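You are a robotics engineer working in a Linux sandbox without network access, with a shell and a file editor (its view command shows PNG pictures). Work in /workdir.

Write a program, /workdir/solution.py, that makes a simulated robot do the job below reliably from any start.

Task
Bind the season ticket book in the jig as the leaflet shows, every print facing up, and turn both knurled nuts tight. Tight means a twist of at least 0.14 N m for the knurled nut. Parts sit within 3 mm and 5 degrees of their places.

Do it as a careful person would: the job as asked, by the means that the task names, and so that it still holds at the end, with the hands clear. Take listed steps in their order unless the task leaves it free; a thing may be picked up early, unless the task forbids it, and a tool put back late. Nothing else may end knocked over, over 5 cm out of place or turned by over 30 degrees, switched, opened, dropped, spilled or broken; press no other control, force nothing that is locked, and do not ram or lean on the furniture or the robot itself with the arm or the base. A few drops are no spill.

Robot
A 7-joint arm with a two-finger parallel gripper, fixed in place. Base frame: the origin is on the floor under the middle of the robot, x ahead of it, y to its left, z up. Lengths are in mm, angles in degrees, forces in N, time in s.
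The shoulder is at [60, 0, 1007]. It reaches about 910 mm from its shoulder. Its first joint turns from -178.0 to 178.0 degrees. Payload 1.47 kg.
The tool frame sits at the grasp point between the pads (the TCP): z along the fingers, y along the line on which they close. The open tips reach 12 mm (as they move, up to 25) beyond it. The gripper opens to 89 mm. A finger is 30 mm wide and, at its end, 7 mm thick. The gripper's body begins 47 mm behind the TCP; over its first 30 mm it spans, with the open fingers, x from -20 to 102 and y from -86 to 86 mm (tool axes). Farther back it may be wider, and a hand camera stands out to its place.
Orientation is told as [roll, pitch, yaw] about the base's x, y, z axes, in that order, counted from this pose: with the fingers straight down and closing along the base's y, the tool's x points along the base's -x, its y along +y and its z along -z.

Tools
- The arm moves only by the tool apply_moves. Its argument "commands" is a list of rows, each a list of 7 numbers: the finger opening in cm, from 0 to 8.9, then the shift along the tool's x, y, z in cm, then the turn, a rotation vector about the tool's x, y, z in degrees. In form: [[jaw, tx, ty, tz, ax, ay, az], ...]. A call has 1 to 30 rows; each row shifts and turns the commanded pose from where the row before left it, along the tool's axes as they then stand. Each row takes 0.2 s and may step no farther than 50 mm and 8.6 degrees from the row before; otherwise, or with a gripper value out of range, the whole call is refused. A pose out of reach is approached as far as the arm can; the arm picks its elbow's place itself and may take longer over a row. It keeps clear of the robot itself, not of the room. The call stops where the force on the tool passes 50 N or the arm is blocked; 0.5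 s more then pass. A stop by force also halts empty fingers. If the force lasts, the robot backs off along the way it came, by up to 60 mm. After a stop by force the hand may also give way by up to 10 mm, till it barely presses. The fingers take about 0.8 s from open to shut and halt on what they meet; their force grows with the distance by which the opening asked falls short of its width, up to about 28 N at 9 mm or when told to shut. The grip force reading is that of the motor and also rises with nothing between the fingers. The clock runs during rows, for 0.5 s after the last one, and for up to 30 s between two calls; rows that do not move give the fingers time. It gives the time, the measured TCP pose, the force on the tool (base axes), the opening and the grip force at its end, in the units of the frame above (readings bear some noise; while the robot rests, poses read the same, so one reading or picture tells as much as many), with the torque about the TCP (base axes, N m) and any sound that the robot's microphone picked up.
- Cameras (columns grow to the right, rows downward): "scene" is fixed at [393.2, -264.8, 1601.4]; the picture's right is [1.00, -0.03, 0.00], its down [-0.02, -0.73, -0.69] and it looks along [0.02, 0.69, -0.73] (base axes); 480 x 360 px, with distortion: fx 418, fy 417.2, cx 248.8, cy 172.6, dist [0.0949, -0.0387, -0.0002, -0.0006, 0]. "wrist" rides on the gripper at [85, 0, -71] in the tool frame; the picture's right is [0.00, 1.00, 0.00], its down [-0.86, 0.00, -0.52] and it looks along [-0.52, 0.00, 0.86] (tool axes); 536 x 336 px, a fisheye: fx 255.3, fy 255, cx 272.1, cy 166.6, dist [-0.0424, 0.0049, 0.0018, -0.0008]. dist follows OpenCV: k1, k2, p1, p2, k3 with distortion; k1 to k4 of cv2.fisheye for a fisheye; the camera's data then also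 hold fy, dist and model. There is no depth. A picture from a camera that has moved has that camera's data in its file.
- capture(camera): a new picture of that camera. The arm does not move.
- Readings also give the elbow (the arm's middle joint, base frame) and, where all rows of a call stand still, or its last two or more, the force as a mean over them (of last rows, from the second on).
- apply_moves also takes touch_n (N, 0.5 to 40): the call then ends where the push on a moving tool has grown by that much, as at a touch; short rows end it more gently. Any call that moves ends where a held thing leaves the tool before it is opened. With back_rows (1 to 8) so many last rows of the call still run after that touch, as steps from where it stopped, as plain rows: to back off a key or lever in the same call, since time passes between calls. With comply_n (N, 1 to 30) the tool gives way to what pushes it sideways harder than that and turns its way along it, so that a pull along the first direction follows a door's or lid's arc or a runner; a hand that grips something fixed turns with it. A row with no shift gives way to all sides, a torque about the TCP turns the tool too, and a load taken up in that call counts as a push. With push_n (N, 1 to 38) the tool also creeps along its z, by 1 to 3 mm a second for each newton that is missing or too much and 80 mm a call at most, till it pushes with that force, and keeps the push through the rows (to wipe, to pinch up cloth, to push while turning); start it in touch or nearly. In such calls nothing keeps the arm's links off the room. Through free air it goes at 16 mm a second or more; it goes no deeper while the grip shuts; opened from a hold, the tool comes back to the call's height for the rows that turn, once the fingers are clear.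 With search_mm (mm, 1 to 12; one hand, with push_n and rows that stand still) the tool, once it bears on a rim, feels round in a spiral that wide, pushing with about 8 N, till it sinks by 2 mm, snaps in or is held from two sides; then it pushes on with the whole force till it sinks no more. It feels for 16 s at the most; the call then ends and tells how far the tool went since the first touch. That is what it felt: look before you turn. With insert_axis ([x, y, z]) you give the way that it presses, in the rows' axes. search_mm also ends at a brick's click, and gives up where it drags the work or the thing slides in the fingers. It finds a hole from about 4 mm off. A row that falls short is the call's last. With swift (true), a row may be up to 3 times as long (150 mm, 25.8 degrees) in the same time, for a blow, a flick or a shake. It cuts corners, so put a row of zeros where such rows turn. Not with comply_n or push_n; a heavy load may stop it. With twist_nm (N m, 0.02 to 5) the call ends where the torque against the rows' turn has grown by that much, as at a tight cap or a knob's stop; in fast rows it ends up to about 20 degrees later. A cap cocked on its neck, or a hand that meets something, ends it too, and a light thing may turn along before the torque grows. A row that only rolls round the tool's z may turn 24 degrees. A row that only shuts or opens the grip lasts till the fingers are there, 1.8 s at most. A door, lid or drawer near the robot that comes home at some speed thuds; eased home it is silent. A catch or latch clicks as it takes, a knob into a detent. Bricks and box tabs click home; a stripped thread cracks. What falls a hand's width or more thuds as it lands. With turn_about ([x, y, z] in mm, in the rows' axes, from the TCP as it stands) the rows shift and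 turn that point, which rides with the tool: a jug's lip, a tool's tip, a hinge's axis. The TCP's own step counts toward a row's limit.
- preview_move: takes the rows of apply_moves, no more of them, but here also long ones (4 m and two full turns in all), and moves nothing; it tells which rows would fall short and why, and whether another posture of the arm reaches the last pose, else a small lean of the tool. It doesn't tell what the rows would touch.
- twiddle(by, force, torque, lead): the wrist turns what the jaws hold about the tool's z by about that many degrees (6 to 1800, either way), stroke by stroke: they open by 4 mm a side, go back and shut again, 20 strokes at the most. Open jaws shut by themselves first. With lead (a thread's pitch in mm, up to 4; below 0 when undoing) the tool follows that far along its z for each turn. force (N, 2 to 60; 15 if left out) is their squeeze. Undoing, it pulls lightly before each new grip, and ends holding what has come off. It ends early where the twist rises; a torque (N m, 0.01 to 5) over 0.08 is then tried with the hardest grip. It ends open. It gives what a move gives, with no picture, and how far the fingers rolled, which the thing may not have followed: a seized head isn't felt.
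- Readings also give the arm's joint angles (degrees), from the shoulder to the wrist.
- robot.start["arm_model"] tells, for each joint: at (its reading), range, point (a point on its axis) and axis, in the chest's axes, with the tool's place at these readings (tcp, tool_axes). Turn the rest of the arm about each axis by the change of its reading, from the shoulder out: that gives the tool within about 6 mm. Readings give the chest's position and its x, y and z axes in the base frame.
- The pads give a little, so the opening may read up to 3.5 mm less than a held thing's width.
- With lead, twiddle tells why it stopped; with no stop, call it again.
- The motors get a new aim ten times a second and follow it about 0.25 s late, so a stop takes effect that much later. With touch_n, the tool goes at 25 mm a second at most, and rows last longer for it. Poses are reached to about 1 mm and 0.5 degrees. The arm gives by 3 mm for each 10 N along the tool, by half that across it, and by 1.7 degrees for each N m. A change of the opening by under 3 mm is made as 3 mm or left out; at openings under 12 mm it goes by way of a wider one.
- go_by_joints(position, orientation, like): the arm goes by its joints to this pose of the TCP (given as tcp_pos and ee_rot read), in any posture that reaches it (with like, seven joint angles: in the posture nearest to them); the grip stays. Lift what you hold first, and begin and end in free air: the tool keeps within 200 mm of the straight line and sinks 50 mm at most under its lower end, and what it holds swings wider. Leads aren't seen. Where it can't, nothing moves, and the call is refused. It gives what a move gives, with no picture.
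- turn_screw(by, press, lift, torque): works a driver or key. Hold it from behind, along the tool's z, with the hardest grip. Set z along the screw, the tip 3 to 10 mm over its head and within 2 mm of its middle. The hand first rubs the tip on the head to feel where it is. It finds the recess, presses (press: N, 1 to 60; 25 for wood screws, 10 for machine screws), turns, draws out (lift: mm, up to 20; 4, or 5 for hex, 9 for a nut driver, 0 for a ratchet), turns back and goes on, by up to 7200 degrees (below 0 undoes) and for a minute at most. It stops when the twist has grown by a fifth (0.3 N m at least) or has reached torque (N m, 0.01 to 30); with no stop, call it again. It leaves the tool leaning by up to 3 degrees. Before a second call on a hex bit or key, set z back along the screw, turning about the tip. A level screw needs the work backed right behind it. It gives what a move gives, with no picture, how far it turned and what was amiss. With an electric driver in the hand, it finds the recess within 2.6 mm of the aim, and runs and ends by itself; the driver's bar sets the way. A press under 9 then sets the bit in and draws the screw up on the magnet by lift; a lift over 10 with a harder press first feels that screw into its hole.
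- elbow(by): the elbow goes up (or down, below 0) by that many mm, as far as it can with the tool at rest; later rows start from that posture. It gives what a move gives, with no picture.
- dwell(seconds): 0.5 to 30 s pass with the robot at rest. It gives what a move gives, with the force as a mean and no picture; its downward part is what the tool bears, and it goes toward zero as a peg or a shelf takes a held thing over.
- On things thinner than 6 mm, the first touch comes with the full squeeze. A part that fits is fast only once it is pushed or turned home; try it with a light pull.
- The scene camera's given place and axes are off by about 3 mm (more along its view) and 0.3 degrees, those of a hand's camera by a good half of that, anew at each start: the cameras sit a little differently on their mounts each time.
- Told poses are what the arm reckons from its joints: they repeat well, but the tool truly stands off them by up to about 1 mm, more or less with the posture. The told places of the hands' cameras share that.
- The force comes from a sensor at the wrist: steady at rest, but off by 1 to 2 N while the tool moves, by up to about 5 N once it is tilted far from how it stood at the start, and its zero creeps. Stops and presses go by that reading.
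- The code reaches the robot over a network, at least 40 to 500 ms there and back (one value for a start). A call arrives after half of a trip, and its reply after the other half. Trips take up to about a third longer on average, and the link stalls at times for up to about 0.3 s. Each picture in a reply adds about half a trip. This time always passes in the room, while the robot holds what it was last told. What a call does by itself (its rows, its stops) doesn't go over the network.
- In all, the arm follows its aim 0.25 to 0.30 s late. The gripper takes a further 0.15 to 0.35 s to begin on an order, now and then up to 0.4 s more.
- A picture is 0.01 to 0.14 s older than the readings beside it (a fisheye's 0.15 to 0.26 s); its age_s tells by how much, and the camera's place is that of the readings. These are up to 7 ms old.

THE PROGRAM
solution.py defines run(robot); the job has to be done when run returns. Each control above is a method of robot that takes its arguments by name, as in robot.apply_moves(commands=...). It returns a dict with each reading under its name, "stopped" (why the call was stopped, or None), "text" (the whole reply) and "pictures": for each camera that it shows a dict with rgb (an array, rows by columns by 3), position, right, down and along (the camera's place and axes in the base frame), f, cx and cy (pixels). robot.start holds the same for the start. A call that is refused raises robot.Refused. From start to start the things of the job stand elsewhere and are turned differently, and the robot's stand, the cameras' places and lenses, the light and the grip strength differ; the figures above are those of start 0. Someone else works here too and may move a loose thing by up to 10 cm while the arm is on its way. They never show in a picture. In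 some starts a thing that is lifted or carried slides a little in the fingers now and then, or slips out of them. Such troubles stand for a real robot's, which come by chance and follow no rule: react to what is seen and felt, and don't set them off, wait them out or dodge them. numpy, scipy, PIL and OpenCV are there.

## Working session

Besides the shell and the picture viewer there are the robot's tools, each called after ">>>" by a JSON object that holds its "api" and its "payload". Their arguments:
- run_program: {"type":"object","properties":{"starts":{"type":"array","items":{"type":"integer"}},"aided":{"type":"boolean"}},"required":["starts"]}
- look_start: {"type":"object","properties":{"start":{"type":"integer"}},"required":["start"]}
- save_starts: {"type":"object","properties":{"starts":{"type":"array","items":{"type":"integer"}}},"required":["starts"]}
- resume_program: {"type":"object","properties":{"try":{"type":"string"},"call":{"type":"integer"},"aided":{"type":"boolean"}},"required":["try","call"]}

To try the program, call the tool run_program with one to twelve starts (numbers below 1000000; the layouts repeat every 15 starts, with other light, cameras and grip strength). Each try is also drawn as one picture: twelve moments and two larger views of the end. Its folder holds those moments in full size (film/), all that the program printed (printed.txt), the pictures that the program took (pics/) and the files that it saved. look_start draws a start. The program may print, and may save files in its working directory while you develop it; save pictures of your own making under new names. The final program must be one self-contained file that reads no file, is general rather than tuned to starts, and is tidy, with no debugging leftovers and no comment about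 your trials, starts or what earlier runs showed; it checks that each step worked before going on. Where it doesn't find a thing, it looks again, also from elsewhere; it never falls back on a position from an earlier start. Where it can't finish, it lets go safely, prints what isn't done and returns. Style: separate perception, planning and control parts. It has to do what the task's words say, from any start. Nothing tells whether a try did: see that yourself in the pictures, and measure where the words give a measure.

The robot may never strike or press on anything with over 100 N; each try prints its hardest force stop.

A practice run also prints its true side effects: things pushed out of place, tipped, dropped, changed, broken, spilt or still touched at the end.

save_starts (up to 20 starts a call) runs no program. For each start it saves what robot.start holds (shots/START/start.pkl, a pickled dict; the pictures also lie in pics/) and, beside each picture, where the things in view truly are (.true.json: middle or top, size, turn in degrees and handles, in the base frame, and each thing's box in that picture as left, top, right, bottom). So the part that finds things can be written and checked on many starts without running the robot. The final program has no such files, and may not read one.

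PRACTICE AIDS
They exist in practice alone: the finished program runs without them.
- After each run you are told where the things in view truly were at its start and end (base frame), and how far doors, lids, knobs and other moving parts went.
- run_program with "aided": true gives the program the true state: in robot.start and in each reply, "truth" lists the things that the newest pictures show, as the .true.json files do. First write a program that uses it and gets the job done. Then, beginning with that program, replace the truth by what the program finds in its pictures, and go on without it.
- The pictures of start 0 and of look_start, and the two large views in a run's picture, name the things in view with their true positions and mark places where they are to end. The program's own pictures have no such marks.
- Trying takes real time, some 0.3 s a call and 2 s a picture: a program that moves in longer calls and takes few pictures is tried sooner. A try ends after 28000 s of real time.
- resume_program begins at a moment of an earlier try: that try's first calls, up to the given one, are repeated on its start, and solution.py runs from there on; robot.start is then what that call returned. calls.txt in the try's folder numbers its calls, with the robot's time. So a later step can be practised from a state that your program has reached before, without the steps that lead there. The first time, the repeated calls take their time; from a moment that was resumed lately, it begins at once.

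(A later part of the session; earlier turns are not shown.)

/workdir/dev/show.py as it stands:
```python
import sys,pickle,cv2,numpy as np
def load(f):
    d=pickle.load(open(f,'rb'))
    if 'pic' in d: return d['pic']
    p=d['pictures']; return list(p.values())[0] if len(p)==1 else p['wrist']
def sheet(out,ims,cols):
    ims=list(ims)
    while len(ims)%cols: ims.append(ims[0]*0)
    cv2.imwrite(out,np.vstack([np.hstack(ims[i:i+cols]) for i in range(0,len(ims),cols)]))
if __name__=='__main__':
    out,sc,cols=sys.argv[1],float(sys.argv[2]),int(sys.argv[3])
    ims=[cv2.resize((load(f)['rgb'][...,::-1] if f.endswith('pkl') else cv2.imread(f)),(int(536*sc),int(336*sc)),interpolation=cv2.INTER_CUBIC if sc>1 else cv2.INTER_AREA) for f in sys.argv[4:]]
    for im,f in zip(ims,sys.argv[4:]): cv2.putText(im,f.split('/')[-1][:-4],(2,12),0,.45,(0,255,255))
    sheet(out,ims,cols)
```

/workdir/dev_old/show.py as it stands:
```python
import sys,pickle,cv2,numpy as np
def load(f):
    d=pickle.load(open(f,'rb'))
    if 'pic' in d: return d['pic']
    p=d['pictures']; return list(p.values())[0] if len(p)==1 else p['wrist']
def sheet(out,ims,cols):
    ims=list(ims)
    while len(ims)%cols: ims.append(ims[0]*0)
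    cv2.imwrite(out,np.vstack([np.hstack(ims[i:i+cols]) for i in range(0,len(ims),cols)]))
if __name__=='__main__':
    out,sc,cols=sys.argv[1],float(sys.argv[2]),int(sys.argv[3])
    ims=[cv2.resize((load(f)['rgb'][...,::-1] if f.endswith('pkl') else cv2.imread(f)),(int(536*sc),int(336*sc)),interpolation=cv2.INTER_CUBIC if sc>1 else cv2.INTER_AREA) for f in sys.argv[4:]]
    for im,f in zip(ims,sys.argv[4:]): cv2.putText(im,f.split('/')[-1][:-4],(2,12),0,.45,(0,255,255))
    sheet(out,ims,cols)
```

>>> {"api": "run_program", "payload": {"starts": [0,2,3,9]}}

```text
start 0: the program ran to its end; ended at 1157 s after 522 calls; force stops 0; side effects: none; picture: runs/030_start0/film.png
truly, at the start (base frame, mm): back cover middle [284.0, 500.0, 776.0], turned 13.0 degrees; green ticket pad middle [532.0, 367.0, 758.0], turned -42.0 degrees; orange ticket pad middle [-9.0, 687.0, 758.0], turned -45.0 degrees; blue ticket pad middle [717.0, 319.0, 758.0], turned -42.0 degrees; black divider middle [599.0, 186.0, 756.0], turned -42.0 degrees; pink ticket pad middle [115.0, 810.0, 758.0], turned -45.0 degrees; yellow ticket pad middle [474.0, 302.0, 758.0], turned -42.0 degrees; purple ticket pad middle [111.0, 567.0, 758.0], turned -45.0 degrees; white divider middle [51.0, 746.0, 756.0], turned -45.0 degrees; front cover middle [659.0, 254.0, 756.0], turned -42.0 degrees; binding strap middle [235.0, 689.0, 756.0], turned -45.0 degrees; knurled nut middle [355.0, 349.0, 745.0], turned 116.0 degrees; knurled nut middle [394.0, 397.0, 745.0], turned -77.0 degrees; ribbed board middle [113.0, 688.0, 747.0], turned -45.0 degrees
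truly, at the end (base frame, mm): back cover middle [396.0, 538.0, 782.0], turned -45.0 degrees; green ticket pad middle [396.0, 538.0, 759.0], turned -45.0 degrees; orange ticket pad middle [396.0, 538.0, 765.0], turned -45.0 degrees; blue ticket pad middle [396.0, 538.0, 771.0], turned -45.0 degrees; black divider middle [394.0, 536.0, 775.0], turned -45.0 degrees; pink ticket pad middle [396.0, 539.0, 779.0], turned -45.0 degrees; yellow ticket pad middle [396.0, 539.0, 785.0], turned -45.0 degrees; purple ticket pad middle [395.0, 538.0, 791.0], turned -45.0 degrees; white divider middle [394.0, 535.0, 795.0], turned -45.0 degrees; front cover middle [396.0, 538.0, 797.0], turned -45.0 degrees; binding strap middle [408.0, 549.0, 800.0], turned 136.0 degrees; knurled nut middle [407.0, 452.0, 745.0], turned -92.0 degrees; knurled nut middle [375.0, 581.0, 807.0], turned 140.0 degrees; ribbed board middle [596.0, 310.0, 747.0], turned -42.0 degrees; box leaflet middle [715.0, 538.0, 873.0], turned 135.0 degrees
truly, parts that move: teal box right back ear turns from 90 (shut) to 0 (open) degrees: 0 at the start, 0 to 0 on the way, 0 at the end; teal box right front ear turns from 90 (shut) to 0 (open) degrees: -0 at the start, -0 to -0 on the way, -0 at the end; teal box right side turns from 90 (shut) to 0 (open) degrees: 0 at the start, 0 to 0 on the way, 0 at the end
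[365 p50 850s] TROUBLE the arm was stopped on its way: stopped in row 25: the held thing left the tool; the commanded pose is now the measured one
[389 p57 892s] TROUBLE something is in the way of the fingers at the knurled nut
[414 p64 940s] TROUBLE something is in the way of the fingers at the knurled nut
[439 p71 988s] TROUBLE something is in the way of the fingers at the knurled nut
[495 p95 1107s] TROUBLE the knurled nut was not found within reach
[519 p102 1153s] TROUBLE something is in the way of the fingers at the knurled nut
Stopped, because something is in the way of the fingers at the knurled nut. Not done: tighten the second nut.

start 2: the program ran to its end; ended at 1701 s after 598 calls; force stops 0; side effects: none; picture: runs/030_start2/film.png
truly, at the start (base frame, mm): back cover middle [533.0, 446.0, 782.0], turned 93.0 degrees; green ticket pad middle [493.0, -219.0, 758.0], turned -84.0 degrees; orange ticket pad middle [453.0, 382.0, 758.0], turned -88.0 degrees; blue ticket pad middle [596.0, -380.0, 758.0], turned -84.0 degrees; black divider middle [419.0, -397.0, 756.0], turned -84.0 degrees; pink ticket pad middle [627.0, 389.0, 758.0], turned -88.0 degrees; yellow ticket pad middle [406.0, -228.0, 758.0], turned -84.0 degrees; purple ticket pad middle [459.0, 212.0, 758.0], turned -88.0 degrees; white divider middle [536.0, 386.0, 762.0], turned -88.0 degrees; front cover middle [509.0, -389.0, 756.0], turned -84.0 degrees; binding strap middle [633.0, 219.0, 756.0], turned -88.0 degrees; knurled nut middle [720.0, 18.0, 745.0], turned 125.0 degrees; knurled nut middle [355.0, 162.0, 745.0], turned 4.0 degrees; ribbed board middle [543.0, 301.0, 747.0], turned -88.0 degrees; ticket book leaflet middle [798.0, 259.0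, 873.0], turned -89.0 degrees
truly, at the end (base frame, mm): back cover middle [560.0, -25.0, 786.0], turned -90.0 degrees; green ticket pad middle [561.0, -26.0, 763.0], turned -90.0 degrees; orange ticket pad middle [561.0, -26.0, 769.0], turned -90.0 degrees; blue ticket pad middle [561.0, -25.0, 775.0], turned -90.0 degrees; black divider middle [557.0, -25.0, 779.0], turned -90.0 degrees; pink ticket pad middle [561.0, -26.0, 783.0], turned -89.0 degrees; yellow ticket pad middle [561.0, -24.0, 789.0], turned -90.0 degrees; purple ticket pad middle [561.0, -25.0, 795.0], turned -90.0 degrees; white divider middle [557.0, -23.0, 799.0], turned -90.0 degrees; front cover middle [561.0, -24.0, 801.0], turned -90.0 degrees; binding strap middle [577.0, -24.0, 804.0], turned -89.0 degrees; knurled nut middle [449.0, 0.0, 745.0], turned 134.0 degrees; knurled nut middle [576.0, 22.0, 809.0], turned -44.0 degrees; box leaflet middle [778.0, -240.0, 873.0], turned 91.0 degrees; ribbed board middle [501.0, -304.0, 747.0], turned -84.0 degrees; ticket book leaflet middle [798.0, 259.0, 873.0], turned -89.0 degrees
truly, parts that move: teal box right side turns from 90 (shut) to 0 (open) degrees: 0 at the start, 0 to 0 on the way, 0 at the end; teal box right back ear turns from 90 (shut) to 0 (open) degrees: 0 at the start, 0 to 0 on the way, 0 at the end
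[376 p51 1077s] TROUBLE the nut does not come tight
[431 p61 1225s] TROUBLE the nut does not go onto the post
[464 p61 1333s] TROUBLE the nut does not come tight
[509 p68 1463s] TROUBLE the nut does not go onto the post
[562 p76 1606s] TROUBLE the nut does not go onto the post
[595 p76 1696s] TROUBLE the nut does not come tight
Stopped, because the nut does not come tight. Not done: tighten the second nut.

start 3: the program ran to its end; ended at 1203 s after 389 calls; force stops 0; side effects: none; picture: runs/030_start3/film.png
truly, at the start (base frame, mm): back cover middle [468.0, 432.0, 770.0], turned -42.0 degrees; green ticket pad middle [508.0, 186.0, 758.0], turned -42.0 degrees; orange ticket pad middle [12.0, 600.0, 758.0], turned -46.0 degrees; blue ticket pad middle [693.0, 136.0, 758.0], turned -42.0 degrees; black divider middle [574.0, 5.0, 756.0], turned -42.0 degrees; pink ticket pad middle [137.0, 720.0, 758.0], turned -46.0 degrees; yellow ticket pad middle [450.0, 122.0, 758.0], turned -42.0 degrees; purple ticket pad middle [130.0, 477.0, 758.0], turned -46.0 degrees; white divider middle [72.0, 658.0, 756.0], turned -46.0 degrees; front cover middle [634.0, 72.0, 756.0], turned -42.0 degrees; binding strap middle [255.0, 598.0, 756.0], turned -46.0 degrees; knurled nut middle [390.0, 285.0, 745.0], turned -97.0 degrees; knurled nut middle [335.0, 269.0, 745.0], turned -37.0 degrees; ribbed board middle [133.0, 599.0, 747.0], turned -46.0 degrees
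truly, at the end (base frame, mm): back cover middle [396.0, 396.0, 782.0], turned -45.0 degrees; green ticket pad middle [396.0, 396.0, 759.0], turned -45.0 degrees; orange ticket pad middle [396.0, 397.0, 765.0], turned -45.0 degrees; blue ticket pad middle [396.0, 397.0, 771.0], turned -45.0 degrees; black divider middle [394.0, 394.0, 775.0], turned -44.0 degrees; pink ticket pad middle [396.0, 397.0, 779.0], turned -44.0 degrees; yellow ticket pad middle [396.0, 397.0, 785.0], turned -44.0 degrees; purple ticket pad middle [396.0, 396.0, 791.0], turned -44.0 degrees; white divider middle [394.0, 394.0, 795.0], turned -44.0 degrees; front cover middle [396.0, 396.0, 797.0], turned -45.0 degrees; binding strap middle [407.0, 408.0, 800.0], turned -45.0 degrees; knurled nut middle [439.0, 376.0, 807.0], turned 126.0 degrees; knurled nut middle [375.0, 439.0, 807.0], turned -177.0 degrees; box leaflet middle [715.0, 397.0, 873.0], turned 135.0 degrees; ticket book leaflet middle [395.0, 705.0, 873.0], turned -44.0 degrees; ribbed board middle [571.0, 129.0, 747.0], turned -42.0 degrees
truly, parts that move: teal box right back ear turns from 90 (shut) to 0 (open) degrees: 0 at the start, 0 to 0 on the way, 0 at the end; teal box right front ear turns from 90 (shut) to 0 (open) degrees: -0 at the start, -0 to -0 on the way, -0 at the end
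[334 p44 955s] TROUBLE the nut does not sit on the strap
[346 p45 986s] TROUBLE the nut does not sit on the strap
[358 p46 1016s] TROUBLE the nut does not sit on the strap
[370 p47 1046s] TROUBLE the nut does not sit on the strap
The book is bound and both nuts are tight.

start 9: the program ran to its end; ended at 1118 s after 367 calls; force stops 0; side effects: none; picture: runs/030_start9/film.png
truly, at the start (base frame, mm): back cover middle [213.0, 580.0, 785.0], turned -41.0 degrees; green ticket pad middle [543.0, 283.0, 758.0], turned -41.0 degrees; orange ticket pad middle [28.0, 626.0, 758.0], turned -41.0 degrees; blue ticket pad middle [728.0, 235.0, 758.0], turned -41.0 degrees; black divider middle [611.0, 102.0, 756.0], turned -41.0 degrees; pink ticket pad middle [142.0, 757.0, 758.0], turned -41.0 degrees; yellow ticket pad middle [486.0, 217.0, 758.0], turned -41.0 degrees; purple ticket pad middle [156.0, 515.0, 758.0], turned -41.0 degrees; white divider middle [82.0, 689.0, 756.0], turned -41.0 degrees; front cover middle [671.0, 170.0, 756.0], turned -41.0 degrees; binding strap middle [270.0, 646.0, 756.0], turned -41.0 degrees; knurled nut middle [422.0, 345.0, 745.0], turned -30.0 degrees; knurled nut middle [253.0, 410.0, 745.0], turned -69.0 degrees; ribbed board middle [607.0, 226.0, 747.0], turned -41.0 degrees; box leaflet middle [715.0, 468.0, 873.0], turned 135.0 degrees
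truly, at the end (base frame, mm): back cover middle [396.0, 467.0, 782.0], turned -45.0 degrees; green ticket pad middle [396.0, 467.0, 759.0], turned -45.0 degrees; orange ticket pad middle [397.0, 467.0, 765.0], turned -45.0 degrees; blue ticket pad middle [397.0, 467.0, 771.0], turned -45.0 degrees; black divider middle [394.0, 464.0, 775.0], turned -45.0 degrees; pink ticket pad middle [396.0, 467.0, 779.0], turned -45.0 degrees; yellow ticket pad middle [396.0, 467.0, 785.0], turned -45.0 degrees; purple ticket pad middle [396.0, 466.0, 791.0], turned -45.0 degrees; white divider middle [394.0, 464.0, 795.0], turned -45.0 degrees; front cover middle [396.0, 466.0, 797.0], turned -45.0 degrees; binding strap middle [408.0, 477.0, 800.0], turned -45.0 degrees; knurled nut middle [439.0, 446.0, 807.0], turned -169.0 degrees; knurled nut middle [376.0, 510.0, 807.0], turned 133.0 degrees; box leaflet middle [715.0, 468.0, 873.0], turned 135.0 degrees; ticket book leaflet middle [373.0, 764.0, 873.0], turned -45.0 degrees; ribbed board middle [607.0, 226.0, 747.0], turned -41.0 degrees
The book is bound and both nuts are tight.
```

```bash
cd /workdir/runs; echo; grep -nE "TROUBLE|knurled|measure|short|grip|aside|nut top|SOUND" 030_start0/log.txt | tail -42 | cut -c1-170
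```

```text
112:[300 p45 552s]   grip z 773.5 F [-0.8, 0.4, -0.4] w 18.0 J [ 76  65   0  47   1  66 120] 
119:[316 p47 578s] knurled nut lead [395.62 398.99 750.85] -33.1 0.09 [1.21 1.   1.71]
120:[319 p48 590s]   measure [-0.76 -1.49 -0.17 -0.03 -0.16  0.  ] 0.96 1.65 mis 0.17
121:[325 p48 598s]   grip z 766.7 F [-0.5, 0.0, -0.1] w 19.6 J [ 58  27  -9 117   6  36 145] 
130:[354 p49 823s]   nut top 11.9 z 838.0 F [-2.2, -2.0, 6.4] w 0.0 J [ 42  49  29  71 -24  65 -61] 
131:[354 p49 823s] knurled nut lead [357.17 350.84 751.03] -33.1 0.09 [1.18 0.96 1.68]
132:[357 p50 835s]   measure [-1.88 -1.28 -0.5  -0.19 -0.05 -0.  ] 0.93 1.63 mis 0.12
133:[363 p50 843s]   grip z 766.4 F [-1.1, 0.9, -0.5] w 20.0 J [ 53  18  -3 131   2  30 147] 
134:[365 p50 850s] SOUND heard: thud
135:[365 p50 850s] TROUBLE the arm was stopped on its way: stopped in row 25: the held thing left the tool; the commanded pose is now the measured one z 855.2 F [-1.3, 1.
136:[382 p56 877s] knurled nut lead [407.91 450.96 751.04] -55.0 0.08 [1.15 0.62 1.29]
137:[384 p57 886s]   measure [ 0.3  -0.7  -0.82 -0.05 -0.1  -0.  ] 0.89 1.53 mis 0.2
138:[389 p57 892s]   short 15.68 z 782.1 F [-1.5, 0.3, 0.1] w 32.0 J [-82 -48 125 101  47  55 121] row 2: touch
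139:[389 p57 892s] TROUBLE something is in the way of the fingers at the knurled nut z 782.1 F [-1.5, 0.3, 0.1] w 32.0 J [-82 -48 125 101  47  55 121] row 2: touch
140:[407 p63 925s] knurled nut lead [407.99 452.9  751.11] -43.25 0.03 [1.17 0.58 1.24]
141:[409 p64 934s]   measure [ 0.49 -1.7  -0.22 -0.13  0.11  0.  ] 0.82 1.46 mis 0.21
142:[414 p64 940s]   short 15.61 z 782.7 F [-1.4, 0.5, -0.1] w 32.4 J [-101  -37  149  103   24   46  134] row 2: touch
143:[414 p64 940s] TROUBLE something is in the way of the fingers at the knurled nut z 782.7 F [-1.4, 0.5, -0.1] w 32.4 J [-101  -37  149  103   24   46  134] row 2: touc
144:[432 p70 973s] knurled nut lead [407.87 453.79 751.15] -32.75 0.05 [1.11 0.83 1.52]
145:[434 p71 982s]   measure [ 0.4  -2.18 -0.44 -0.12  0.04 -0.  ] 0.86 1.48 mis 0.22
146:[439 p71 988s]   short 15.89 z 782.8 F [-1.4, 0.3, 0.1] w 32.0 J [-102  -36  151  103   22   45  135] row 2: touch
147:[439 p71 988s] TROUBLE something is in the way of the fingers at the knurled nut z 782.8 F [-1.4, 0.3, 0.1] w 32.0 J [-102  -36  151  103   22   45  135] row 2: touch
148:[457 p77 1021s] knurled nut lead [408.45 454.04 751.09] -22.9 0.05 [1.11 0.88 1.57]
149:[457 p77 1021s] knurled nut lead [353.35 620.05 766.13] -54.85 0.03 [0.9  0.79 1.46]
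150:[459 p78 1030s]   measure [24.22 -4.89 20.54 -1.18  0.74 -0.  ] 0.67 1.0 mis 1.13
151:[459 p78 1030s] knurled nut lead [396.9  612.93 766.06] -23.35 0.02 [0.9  0.88 1.51]
152:[461 p79 1034s]   measure [  0.71  -0.85 -15.11   0.04   0.06  -0.  ] 0.39 0.74 mis 0.35
153:[474 p85 1056s] knurled nut lead [407.88 454.07 751.03] -43.25 0.01 [1.16 0.54 1.2 ]
154:[474 p85 1056s] knurled nut lead [375.61 620.83 766.06] -43.1 0.04 [0.88 0.96 1.6 ]
155:[476 p86 1064s]   measure [ 0.95 -7.87  5.88  0.3  -0.01 -0.  ] 0.57 0.77 mis 0.75
156:[476 p86 1064s] knurled nut lead [409.28 605.4  766.03] -11.0 0.04 [0.86 0.88 1.51]
157:[479 p87 1074s]   measure [ -1.45 -23.35 -15.24   0.07  -0.04  -0.  ] 0.21 0.47 mis 0.17
158:[491 p93 1094s] knurled nut lead [407.76 454.   751.06] -32.95 0.14 [1.14 0.88 1.58]
159:[491 p93 1094s] knurled nut lead [382.27 611.3  765.95] -33.4 0.06 [0.84 0.88 1.49]
160:[493 p94 1103s]   measure [-5.12 -3.64  0.15  0.11 -0.09 -0.  ] 0.43 0.87 mis 0.44
161:[493 p94 1103s] knurled nut lead [421.56 601.39 766.13] -1.45 0.04 [0.79 0.92 1.58]
162:[495 p95 1107s]   measure [ -8.14 -21.74   0.15   0.09  -0.06  -0.  ] 0.59 1.0 mis 0.97
163:[495 p95 1107s] TROUBLE the knurled nut was not found within reach z 827.0 F [-1.1, 0.1, -0.2] w 31.6 J [-106  -62  148   50   28   73   79] 
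164:[512 p101 1138s] knurled nut lead [407.86 453.35 750.97] -55.0 0.12 [1.15 0.79 1.47]
165:[514 p102 1147s]   measure [ 0.93 -1.22 -0.34 -0.02 -0.11 -0.  ] 0.96 1.59 mis 0.23
166:[519 p102 1153s]   short 15.97 z 782.8 F [-2.3, 0.5, 1.1] w 32.0 J [-101  -36  150  103   24   46  134] row 2: touch
167:[519 p102 1153s] TROUBLE something is in the way of the fingers at the knurled nut z 782.8 F [-2.3, 0.5, 1.1] w 32.0 J [-101  -36  150  103   24   46  134] row 2: tou
```

```bash
cd /workdir/runs; head -32 030_start2/log.txt | cut -c1-170; echo ...; grep -A22 -m1 "knurled nut lead" 030_start2/log.txt | cut -c1-190; echo; grep -E "nut top|tamp" 030_start3/log.txt | tail -8 | cut -c1-150;  grep -E "nut top" 030_start9/log.txt | cut -c1-150
```

```text
[15 p7 34s] jig [559.35   1.2  753.08] -89.86 0.85
[15 p7 34s] back cover lead [531.9  444.19 752.07] 93.15 9.31 [0.74 0.88 1.46]
[17 p8 44s]   measure [-4.06 -1.69  2.43  0.06  0.7   0.38] 0.86 1.47 mis 0.29
[23 p8 55s]   grip z 794.7 F [0.0, 0.2, -0.2] w 5.9 J [ 54  60  -9  52   1  74 135] 
[26 p9 63s]   held [ 1.05  0.65 -0.27 -0.37  0.75  0.13] 0.88 moved 0.01
[31 p9 71s]   cover at [ 0.83  0.58 -0.47 -0.21  0.25  0.22] z 803.2 F [-0.2, -1.1, 0.8] w 5.9 J [ -6  21   2 117  -1  40 -93] 
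[34 p10 75s]   seated [ 0.02 -0.25 -1.57 -0.1  -0.56  0.55] 0.94
[38 p10 85s]   tamp 0.5 z 780.0 F [-3.0, -0.2, 6.0] w 0.0 J [ -4  24   4 117  -3  37 -88] 
[38 p10 85s] green ticket pad lead [ 493.82 -218.56  760.68] -84.16 0.29 [1.15 0.9  1.68]
[40 p11 92s]   measure [-0.08 -1.12 -0.02 -0.34  0.03 -0.02] 0.94 1.75 mis 0.2
[46 p11 102s]   grip z 772.5 F [-0.6, 0.4, 2.4] w 52.1 J [ -24   21   -3  124    2   34 -124] 
[49 p12 107s]   held [ 0.16 -0.19 -0.12 -0.19 -0.22 -0.06] 0.8 moved 0.0
[49 p12 107s]   posts [ 0.03  1.13 -0.01 -0.   -0.   -0.56] 0.8
[54 p12 114s]   lower: room 40.02 below tips 11.9 z 817.6 F [0.2, 0.3, -0.5] w 52.1 J [ -6  18   7 120  -2  42 -88] row 6: touch
[55 p12 128s]   feel: room 0.32 [0.93 0.42] z 777.9 F [0.0, 0.4, 0.9] w 52.1 J [ -6  23   6 121  -4  36 -86] row 2: it sank and bears again, or is held from two sides
[58 p13 132s]   placed [ 0.39 -0.94  0.66  0.05  0.69 -0.14] 1.0 0.18
[62 p13 142s]   tamp 6.5 z 786.0 F [-1.0, 1.1, 5.0] w 0.0 J [ -6  24   6 117  -4  38 -86] 
[62 p13 142s]   grew 0.0
[62 p13 142s] orange ticket pad lead [451.86 384.09 760.43] -87.67 0.3 [0.74 0.9  1.63]
[64 p14 149s]   measure [ 1.09  0.04  0.52 -0.03  0.36 -0.1 ] 0.96 1.75 mis 0.19
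[70 p14 159s]   grip z 772.1 F [0.2, 0.2, 0.1] w 52.1 J [ 26  32  19 109 -15  41 -37] 
[73 p15 165s]   held [ 0.5   0.46 -0.38 -0.29 -0.25  0.  ] 0.83 moved 0.05
[73 p15 165s]   posts [ 0.31  0.09  0.03 -0.    0.   -0.03] 0.8
[78 p15 172s]   lower: room 44.42 below tips 1.03 z 828.0 F [0.0, 0.3, -0.2] w 52.1 J [ -6  17   7 120  -3  43 -87] row 3: touch
[79 p15 180s]   feel: room -0.18 [ 0.91 -0.05] z 783.4 F [-0.2, 0.3, 0.4] w 52.1 J [ -6  22   6 121  -4  37 -86] row 2: it sank and bears again, or is held from two sides
[82 p16 183s]   placed [-0.59 -0.37  0.9  -0.71 -0.03  0.1 ] 1.0 0.3
[86 p16 194s]   tamp 6.3 z 791.8 F [-1.2, 1.1, 5.3] w 0.0 J [ -6  23   7 117  -4  39 -86] 
[86 p16 194s]   grew -0.2
[86 p16 194s] blue ticket pad lead [ 598.01 -378.74  760.28] -84.05 0.25 [1.21 0.92 1.72]
[88 p17 201s]   measure [ 0.14 -1.84  0.67 -0.2   0.27 -0.18] 0.98 1.77 mis 0.21
[94 p17 211s]   grip z 772.1 F [-0.2, 0.5, -0.2] w 52.1 J [ -36   50    1   75    0   54 -130] 
[97 p18 216s]   held [-0.04 -0.57 -0.1  -0.13 -0.11 -0.07] 0.83 moved -0.02
...
[290 p46 619s] knurled nut lead [354.57 162.29 749.32] -53.54 0.38 [1.08 0.96 1.51]
[293 p47 631s]   measure [-1.91  6.88 -8.67  0.44  0.54  0.  ] 0.75 1.33 mis 0.02
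[295 p48 634s]   measure [ 2.2  -6.44 10.32 -0.66 -1.    0.01] 0.71 1.38 mis 0.01
[297 p49 637s]   measure [ 0.43 -0.07 -0.25 -0.03  0.12  0.  ] 0.61 1.29 mis 0.01
[303 p49 645s]   grip z 766.3 F [-0.1, 0.7, -0.1] w 20.1 J [ -4   1  33 156  -1  22 151] 
[311 p49 662s]   touch [ 0.07  0.42  1.3   0.1   0.2  -0.07] z 837.4 F [0.2, 0.6, 0.5] w 19.5 J [-11  19  17 115  -7  46 -80] row 7: touch
[312 p49 671s]   felt [-1.12 -2.09  0.8  -1.2   0.7  -0.36] z 837.9 F [0.5, 0.6, 1.5] w 19.5 J [-11  18  17 117  -6  43 -81] row 2: it sank and bears again, or is held from two sides
[314 p49 691s]   twist [  0.07  -0.88  -9.4    0.     0.47 179.83] z 839.1 F [0.0, 0.7, -0.3] w 30.4 J [ 14  18  -9 116   4  45  91] 
[316 p49 742s]   twist [  -0.23   -0.38    2.6     1.25    0.32 -179.86] 720.0 5 z 827.1 F [0.1, 0.8, -0.3] w 29.1 J [ 16  20 -11 116   4  44  92] 
[318 p49 793s]   twist [ -0.93   0.02   0.9   -0.94  -0.63 179.93] 720.0 5 z 828.8 F [-0.2, 0.8, -0.2] w 29.4 J [ 16  20 -12 115   5  45  91] 
[320 p49 849s]   twist [-0.13 -0.28  1.6  -0.47  0.63 90.43] 612.0 6 z 828.1 F [-0.3, 0.8, -0.1] w 29.4 J [  3  19   1 117   0  43   5] the twist at the wrist rose to the torque asked for
[325 p50 859s]   nut top 11.9 z 837.0 F [-2.9, 0.5, 6.7] w 0.0 J [ -7  19  13 115  -5  45 -80] 
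[325 p50 859s] knurled nut lead [721.97  20.22 746.1 ] -86.34 0.27 [1.05 1.   1.54]
[328 p51 871s]   measure [ 1.43 -2.59  4.68  0.21 -0.    0.  ] 0.86 1.49 mis 0.13
[334 p51 880s]   grip z 766.9 F [-0.4, 0.8, -0.1] w 20.1 J [ 17  53 -23  74  23  56 138] 
[342 p51 898s]   touch [-0.13 -0.14  3.5   0.2   0.   -0.27] z 835.2 F [-0.2, 0.7, -0.1] w 20.1 J [-15  19  11 115  -5  45 -91] row 9: touch
[343 p51 915s]   felt [-0.64  3.46  3.7   1.01  0.28 -2.17] z 835.0 F [-3.9, 4.8, 5.2] w 20.1 J [-15  20  11 113  -5  47 -93] 
[349 p51 922s]   touch [ 0.17  0.46 -6.4  -0.   -0.2  -0.17] z 845.1 F [-0.5, 1.0, 0.9] w 20.1 J [-15  18  11 115  -5  47 -91] row 2: touch
[350 p51 928s]   felt [ 2.98 -1.63  2.1  -0.1  -0.2  -0.17] z 836.6 F [-0.3, 1.0, 0.2] w 20.1 J [-15  18  11 116  -5  45 -91] row 2: it sank and bears again, or is held from two sides
[352 p51 952s]   twist [ -6.51  -4.37  -6.9    0.1   -0.07 110.23] z 836.6 F [-0.1, 0.8, -0.1] w 0.0 J [ 11  19 -18 116   8  45   8] the grip shut on nothing
[354 p51 955s]   twist [ -2.72  -3.35  -6.7    0.44  -0.59 110.43] 0.0 0 z 836.4 F [-0.3, 1.1, 0.1] w 0.0 J [ 11  19 -18 115   8  46   9] the jaws are shut, and hold nothing
[356 p51 958s]   twist [ -1.22  -3.45  -7.1    0.06  -0.33 109.93] 0.0 0 z 836.8 F [-0.1, 0.8, 0.0] w 0.0 J [ 11  19 -17 116   7  46   9] the jaws are shut, and hold nothing
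[358 p51 962s]   twist [ -0.22  -2.84  -7.     0.28  -0.62 109.93] 0.0 0 z 836.7 F [-0.1, 1.0, 0.1] w 0.0 J [ 11  19 -17 115   7  46   9] the jaws are shut, and hold nothing

[247 p37 567s]   tamp 3.0 z 822.5 F [-2.5, -2.6, 7.1] w 0.0 J [ 21  26  30 111 -18  46 -72] 
[269 p40 612s]   tamp 2.8 z 825.3 F [-0.3, -2.6, 6.6] w 0.0 J [ 21  25  30 111 -18  46 -72] 
[300 p42 832s]   nut top 12.0 z 837.3 F [-1.4, -3.5, 5.9] w 0.0 J [ 24  26  33 109 -18  49 -67] 
[334 p44 955s]   nut top 23.1 z 848.4 F [-0.8, -2.7, 6.8] w 0.0 J [ 17  22  30 111 -14  49 -79] 
[346 p45 986s]   nut top 23.1 z 848.4 F [-1.6, -3.0, 6.0] w 0.0 J [ 17  23  30 110 -15  49 -79] 
[358 p46 1016s]   nut top 22.9 z 848.2 F [-1.3, -2.3, 6.5] w 0.0 J [ 16  23  30 111 -14  49 -80] 
[370 p47 1046s]   nut top 16.9 z 842.2 F [-0.8, -2.0, 4.4] w 0.0 J [ 17  23  30 111 -15  48 -79] 
[386 p48 1198s]   nut top 12.0 z 837.3 F [-1.3, -3.2, 5.6] w 0.0 J [ 16  24  31 111 -16  48 -78] 
[326 p44 860s]   nut top 11.8 z 837.4 F [-1.7, -2.8, 6.0] w 0.0 J [ 33  36  30  93 -21  55 -63] 
[364 p46 1113s]   nut top 11.7 z 837.3 F [-0.5, -2.0, 5.8] w 0.0 J [ 25  33  29  97 -19  54 -72] 
```

```bash
cd /workdir/runs; grep -A50 -m1 "knurled nut lead" 030_start3/log.txt | cut -c1-200 | sed 's/J \[[^]]*\]//'; for s in 0 9; do grep -E "touch \[|felt \[|twist" 030_start$s/log.txt | cut -c1-200 | sed 's/J \[[^]]*\]//'; done; cd ..; python3 dev/show.py v/a.png 1 3 runs/030_start3/04[3-8]_*.pkl
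```

```text
[269 p40 612s] knurled nut lead [335.12 269.74 751.11] -47.17 0.08 [1.33 1.   1.77]
[272 p41 624s]   measure [ 0.26 -0.13  0.19 -0.07 -0.04  0.  ] 1.0 1.74 mis 0.15
[278 p41 634s]   grip z 768.0 F [-0.2, -0.8, -0.2] w 19.7  
[286 p41 652s]   touch [ 0.23  0.3  -0.3   0.1   0.2  -0.21] z 839.0 F [0.1, -1.0, 0.2] w 19.7  row 6: touch
[287 p41 661s]   felt [-1.32  0.02  3.2  -0.2   0.4   0.09] z 835.5 F [-0.2, -0.9, 0.6] w 19.7  row 2: it sank and bears again, or is held from two sides
[289 p41 681s]   twist [  -0.12   -0.2    -4.5     0.31    0.31 -179.91] z 834.2 F [-0.4, -1.0, -0.5] w 29.6  
[291 p41 732s]   twist [   0.86   -1.05    1.6     0.     -1.1  -179.91] 720.0 5 z 828.1 F [0.0, -1.0, -0.2] w 29.6  
[293 p41 784s]   twist [   0.51   -0.41    2.     -1.26   -0.31 -179.9 ] 720.0 5 z 827.7 F [-0.2, -1.1, -0.2] w 29.6  
[295 p41 820s]   twist [ -0.05   0.16   0.7    0.06  -0.3  148.09] 368.0 4 z 829.0 F [0.2, -1.2, -0.3] w 29.6  the twist at the wrist rose to the torque asked for
[300 p42 832s]   nut top 12.0 z 837.3 F [-1.4, -3.5, 5.9] w 0.0  
[300 p42 832s] knurled nut lead [390.23 285.55 751.07] -47.37 0.08 [1.24 0.96 1.72]
[303 p43 845s]   measure [ 0.19  0.01  0.54 -0.04  0.18 -0.  ] 1.0 1.73 mis 0.16
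[309 p43 854s]   grip z 767.7 F [-0.3, -1.1, 0.3] w 19.7  
[317 p43 872s]   touch [-0.49  0.15  3.2  -0.3   0.2   0.29] z 835.5 F [0.3, -1.0, 0.3] w 19.7  row 8: touch
[318 p43 890s]   felt [-0.35 -0.13  3.7  -1.    0.3  -0.51] z 835.0 F [-0.1, -1.2, 3.5] w 19.0  
[324 p43 898s]   touch [-0.49 -0.13 -5.7  -0.1   0.4  -0.01] z 844.4 F [0.0, -1.1, 0.3] w 19.0  row 2: touch
[325 p43 908s]   felt [-3.8   1.94 -2.4   0.8  -0.   -0.31] z 841.1 F [0.2, -1.6, 0.6] w 19.0  row 2: it sank and bears again, or is held from two sides
[327 p43 929s]   twist [  -1.2    -0.83  -10.9     0.16   -0.47 -179.91] z 840.6 F [0.3, -1.0, -0.1] w 29.6  
[329 p43 942s]   twist [  -0.14   -0.77   -2.8    -0.32    0.27 -168.71] 7.0 2 z 832.5 F [-0.1, -1.0, 0.1] w 29.2  the twist at the wrist rose to the torque asked for
[334 p44 955s]   nut top 23.1 z 848.4 F [-0.8, -2.7, 6.8] w 0.0  
[334 p44 955s] TROUBLE the nut does not sit on the strap z 848.4 F [-0.8, -2.7, 6.8] w 0.0  
[341 p44 978s]   twist [-0.35 -0.7  -2.3   0.36  0.62  6.69] 1.0 2 z 832.0 F [-0.1, -1.0, 0.5] w 29.6  the twist at the wrist rose to the torque asked for
[346 p45 986s]   nut top 23.1 z 848.4 F [-1.6, -3.0, 6.0] w 0.0  
[346 p45 986s] TROUBLE the nut does not sit on the strap z 848.4 F [-1.6, -3.0, 6.0] w 0.0  
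[353 p45 1008s]   twist [-0.   -0.77 -3.7   0.19 -0.79 13.09] 7.0 2 z 833.4 F [-0.1, -1.1, 0.1] w 29.6  the twist at the wrist rose to the torque asked for
[358 p46 1016s]   nut top 22.9 z 848.2 F [-1.3, -2.3, 6.5] w 0.0  
[358 p46 1016s] TROUBLE the nut does not sit on the strap z 848.2 F [-1.3, -2.3, 6.5] w 0.0  
[365 p46 1038s]   twist [ 0.   -0.35 -2.1   0.36  0.53  8.89] 7.0 2 z 831.8 F [0.1, -1.0, 0.3] w 29.2  the twist at the wrist rose to the torque asked for
[370 p47 1046s]   nut top 16.9 z 842.2 F [-0.8, -2.0, 4.4] w 0.0  
[370 p47 1046s] TROUBLE the nut does not sit on the strap z 842.2 F [-0.8, -2.0, 4.4] w 0.0  
[377 p47 1098s]   twist [ -0.77   0.15   0.9   -0.16  -0.79 179.99] 720.0 5 z 828.8 F [0.2, -0.8, 0.0] w 30.9  
[379 p47 1149s]   twist [ -1.13  -0.06   1.4    0.94  -0.47 179.89] 720.0 5 z 828.3 F [0.1, -0.9, 0.0] w 30.9  
[381 p47 1186s]   twist [  0.    -0.63   0.3    0.32  -0.62 115.99] 327.0 4 z 829.4 F [0.0, -1.4, 0.0] w 30.9  the twist at the wrist rose to the torque asked for
[386 p48 1198s]   nut top 12.0 z 837.3 F [-1.3, -3.2, 5.6] w 0.0  
[333 p48 614s]   touch [-0.2  -0.24  3.   -0.2  -0.    0.34] z 835.7 F [-0.7, 0.6, 0.0] w 19.6  row 8: touch
[334 p48 631s]   felt [-0.34 -1.51  3.5  -0.8  -0.2  -0.26] z 835.2 F [0.7, -1.6, 3.4] w 19.6  
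[340 p48 640s]   touch [ 0.22 -0.24 -2.6  -0.   -0.    0.34] z 841.3 F [-1.3, 0.8, -2.2] w 19.2  row 5: touch
[341 p48 646s]   felt [-1.33 -0.81  3.3   0.3  -0.6   0.34] z 835.4 F [-1.0, 1.1, -1.6] w 19.2  row 2: it sank and bears again, or is held from two sides
[343 p48 666s]   twist [  -0.48   -0.95   -4.7     0.     -0.16 -179.66] z 834.4 F [-0.9, 0.6, -0.4] w 29.6  
[345 p48 727s]   twist [   0.01   -0.45    3.     -0.62   -0.16 -179.06] 720.0 6 z 826.7 F [-1.2, 0.8, -0.1] w 29.6  
[347 p48 777s]   twist [  -0.41   -1.3     2.7    -0.47    0.31 -179.36] 720.0 5 z 827.0 F [-0.4, 1.0, -0.7] w 30.4  
[349 p48 814s]   twist [  0.15  -0.59   1.5   -0.52   0.27 102.74] 318.0 4 z 828.2 F [-0.7, 0.8, -0.7] w 29.6  the twist at the wrist rose to the torque asked for
[267 p39 583s]   felt [ 0.65 -1.86 67.7 ] z 822.7 F [0.6, -1.2, 3.4] w 0.0  
[312 p43 673s]   touch [ 1.21  0.19  0.3  -0.    0.1   0.31] z 838.4 F [0.0, -0.3, 0.4] w 19.2  row 6: touch
[313 p43 683s]   felt [-0.42  0.41  4.1   0.6  -0.4   0.41] z 834.6 F [-0.9, -0.5, 0.3] w 19.2  row 2: it sank and bears again, or is held from two sides
[315 p43 703s]   twist [   0.22    0.2    -4.3     0.31    0.16 -179.69] z 834.0 F [-0.1, -0.5, -0.5] w 29.5  
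[317 p43 753s]   twist [   0.43   -0.87    1.3     1.1    -0.46 -179.29] 720.0 5 z 828.4 F [-0.1, -0.5, -0.3] w 29.5  
[319 p43 804s]   twist [   0.43   -1.15    2.2    -0.47    0.15 -178.99] 720.0 5 z 827.5 F [-0.2, -0.5, -0.2] w 29.5  
[321 p43 848s]   twist [ -0.14  -0.58   0.9    0.04  -0.29 141.81] 363.0 5 z 828.8 F [-0.1, -0.7, -0.2] w 30.0  the twist at the wrist rose to the torque asked for
[343 p45 900s]   touch [-0.15 -0.35  1.5   0.3   0.3   0.11] z 837.2 F [-0.1, -0.7, -0.6] w 19.2  row 7: touch
[344 p45 917s]   felt [-1.07 -0.84  5.1  -1.1   0.6   0.11] z 833.6 F [-3.2, 2.9, 3.7] w 19.2  
[350 p45 926s]   touch [-0.86 -0.21 -1.2   0.1   0.    0.21] z 839.9 F [0.4, -0.9, -0.2] w 19.2  row 6: touch
[351 p45 932s]   felt [ 0.98 -0.07  4.7   0.2  -0.5  -0.09] z 834.0 F [0.2, -0.4, 0.1] w 19.2  row 2: it sank and bears again, or is held from two sides
[353 p45 952s]   twist [  -0.5    -0.28   -3.3    -0.31    0.16 -179.99] z 833.0 F [-0.1, -0.6, -0.4] w 29.5  
[355 p45 1003s]   twist [  -0.01    0.22    1.3     0.78    1.1  -179.88] 720.0 6 z 828.4 F [-0.2, -0.7, -0.4] w 29.5  
[357 p45 1055s]   twist [  -0.93   -0.28    2.      0.78    0.32 -179.39] 720.0 6 z 827.7 F [-0.3, -0.7, -0.1] w 29.5  
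[359 p45 1102s]   twist [ -0.22  -0.56   1.7   -0.95   0.5  112.11] 401.0 6 z 828.0 F [-0.2, -0.6, -0.2] w 29.5  the twist at the wrist rose to the torque asked for
```

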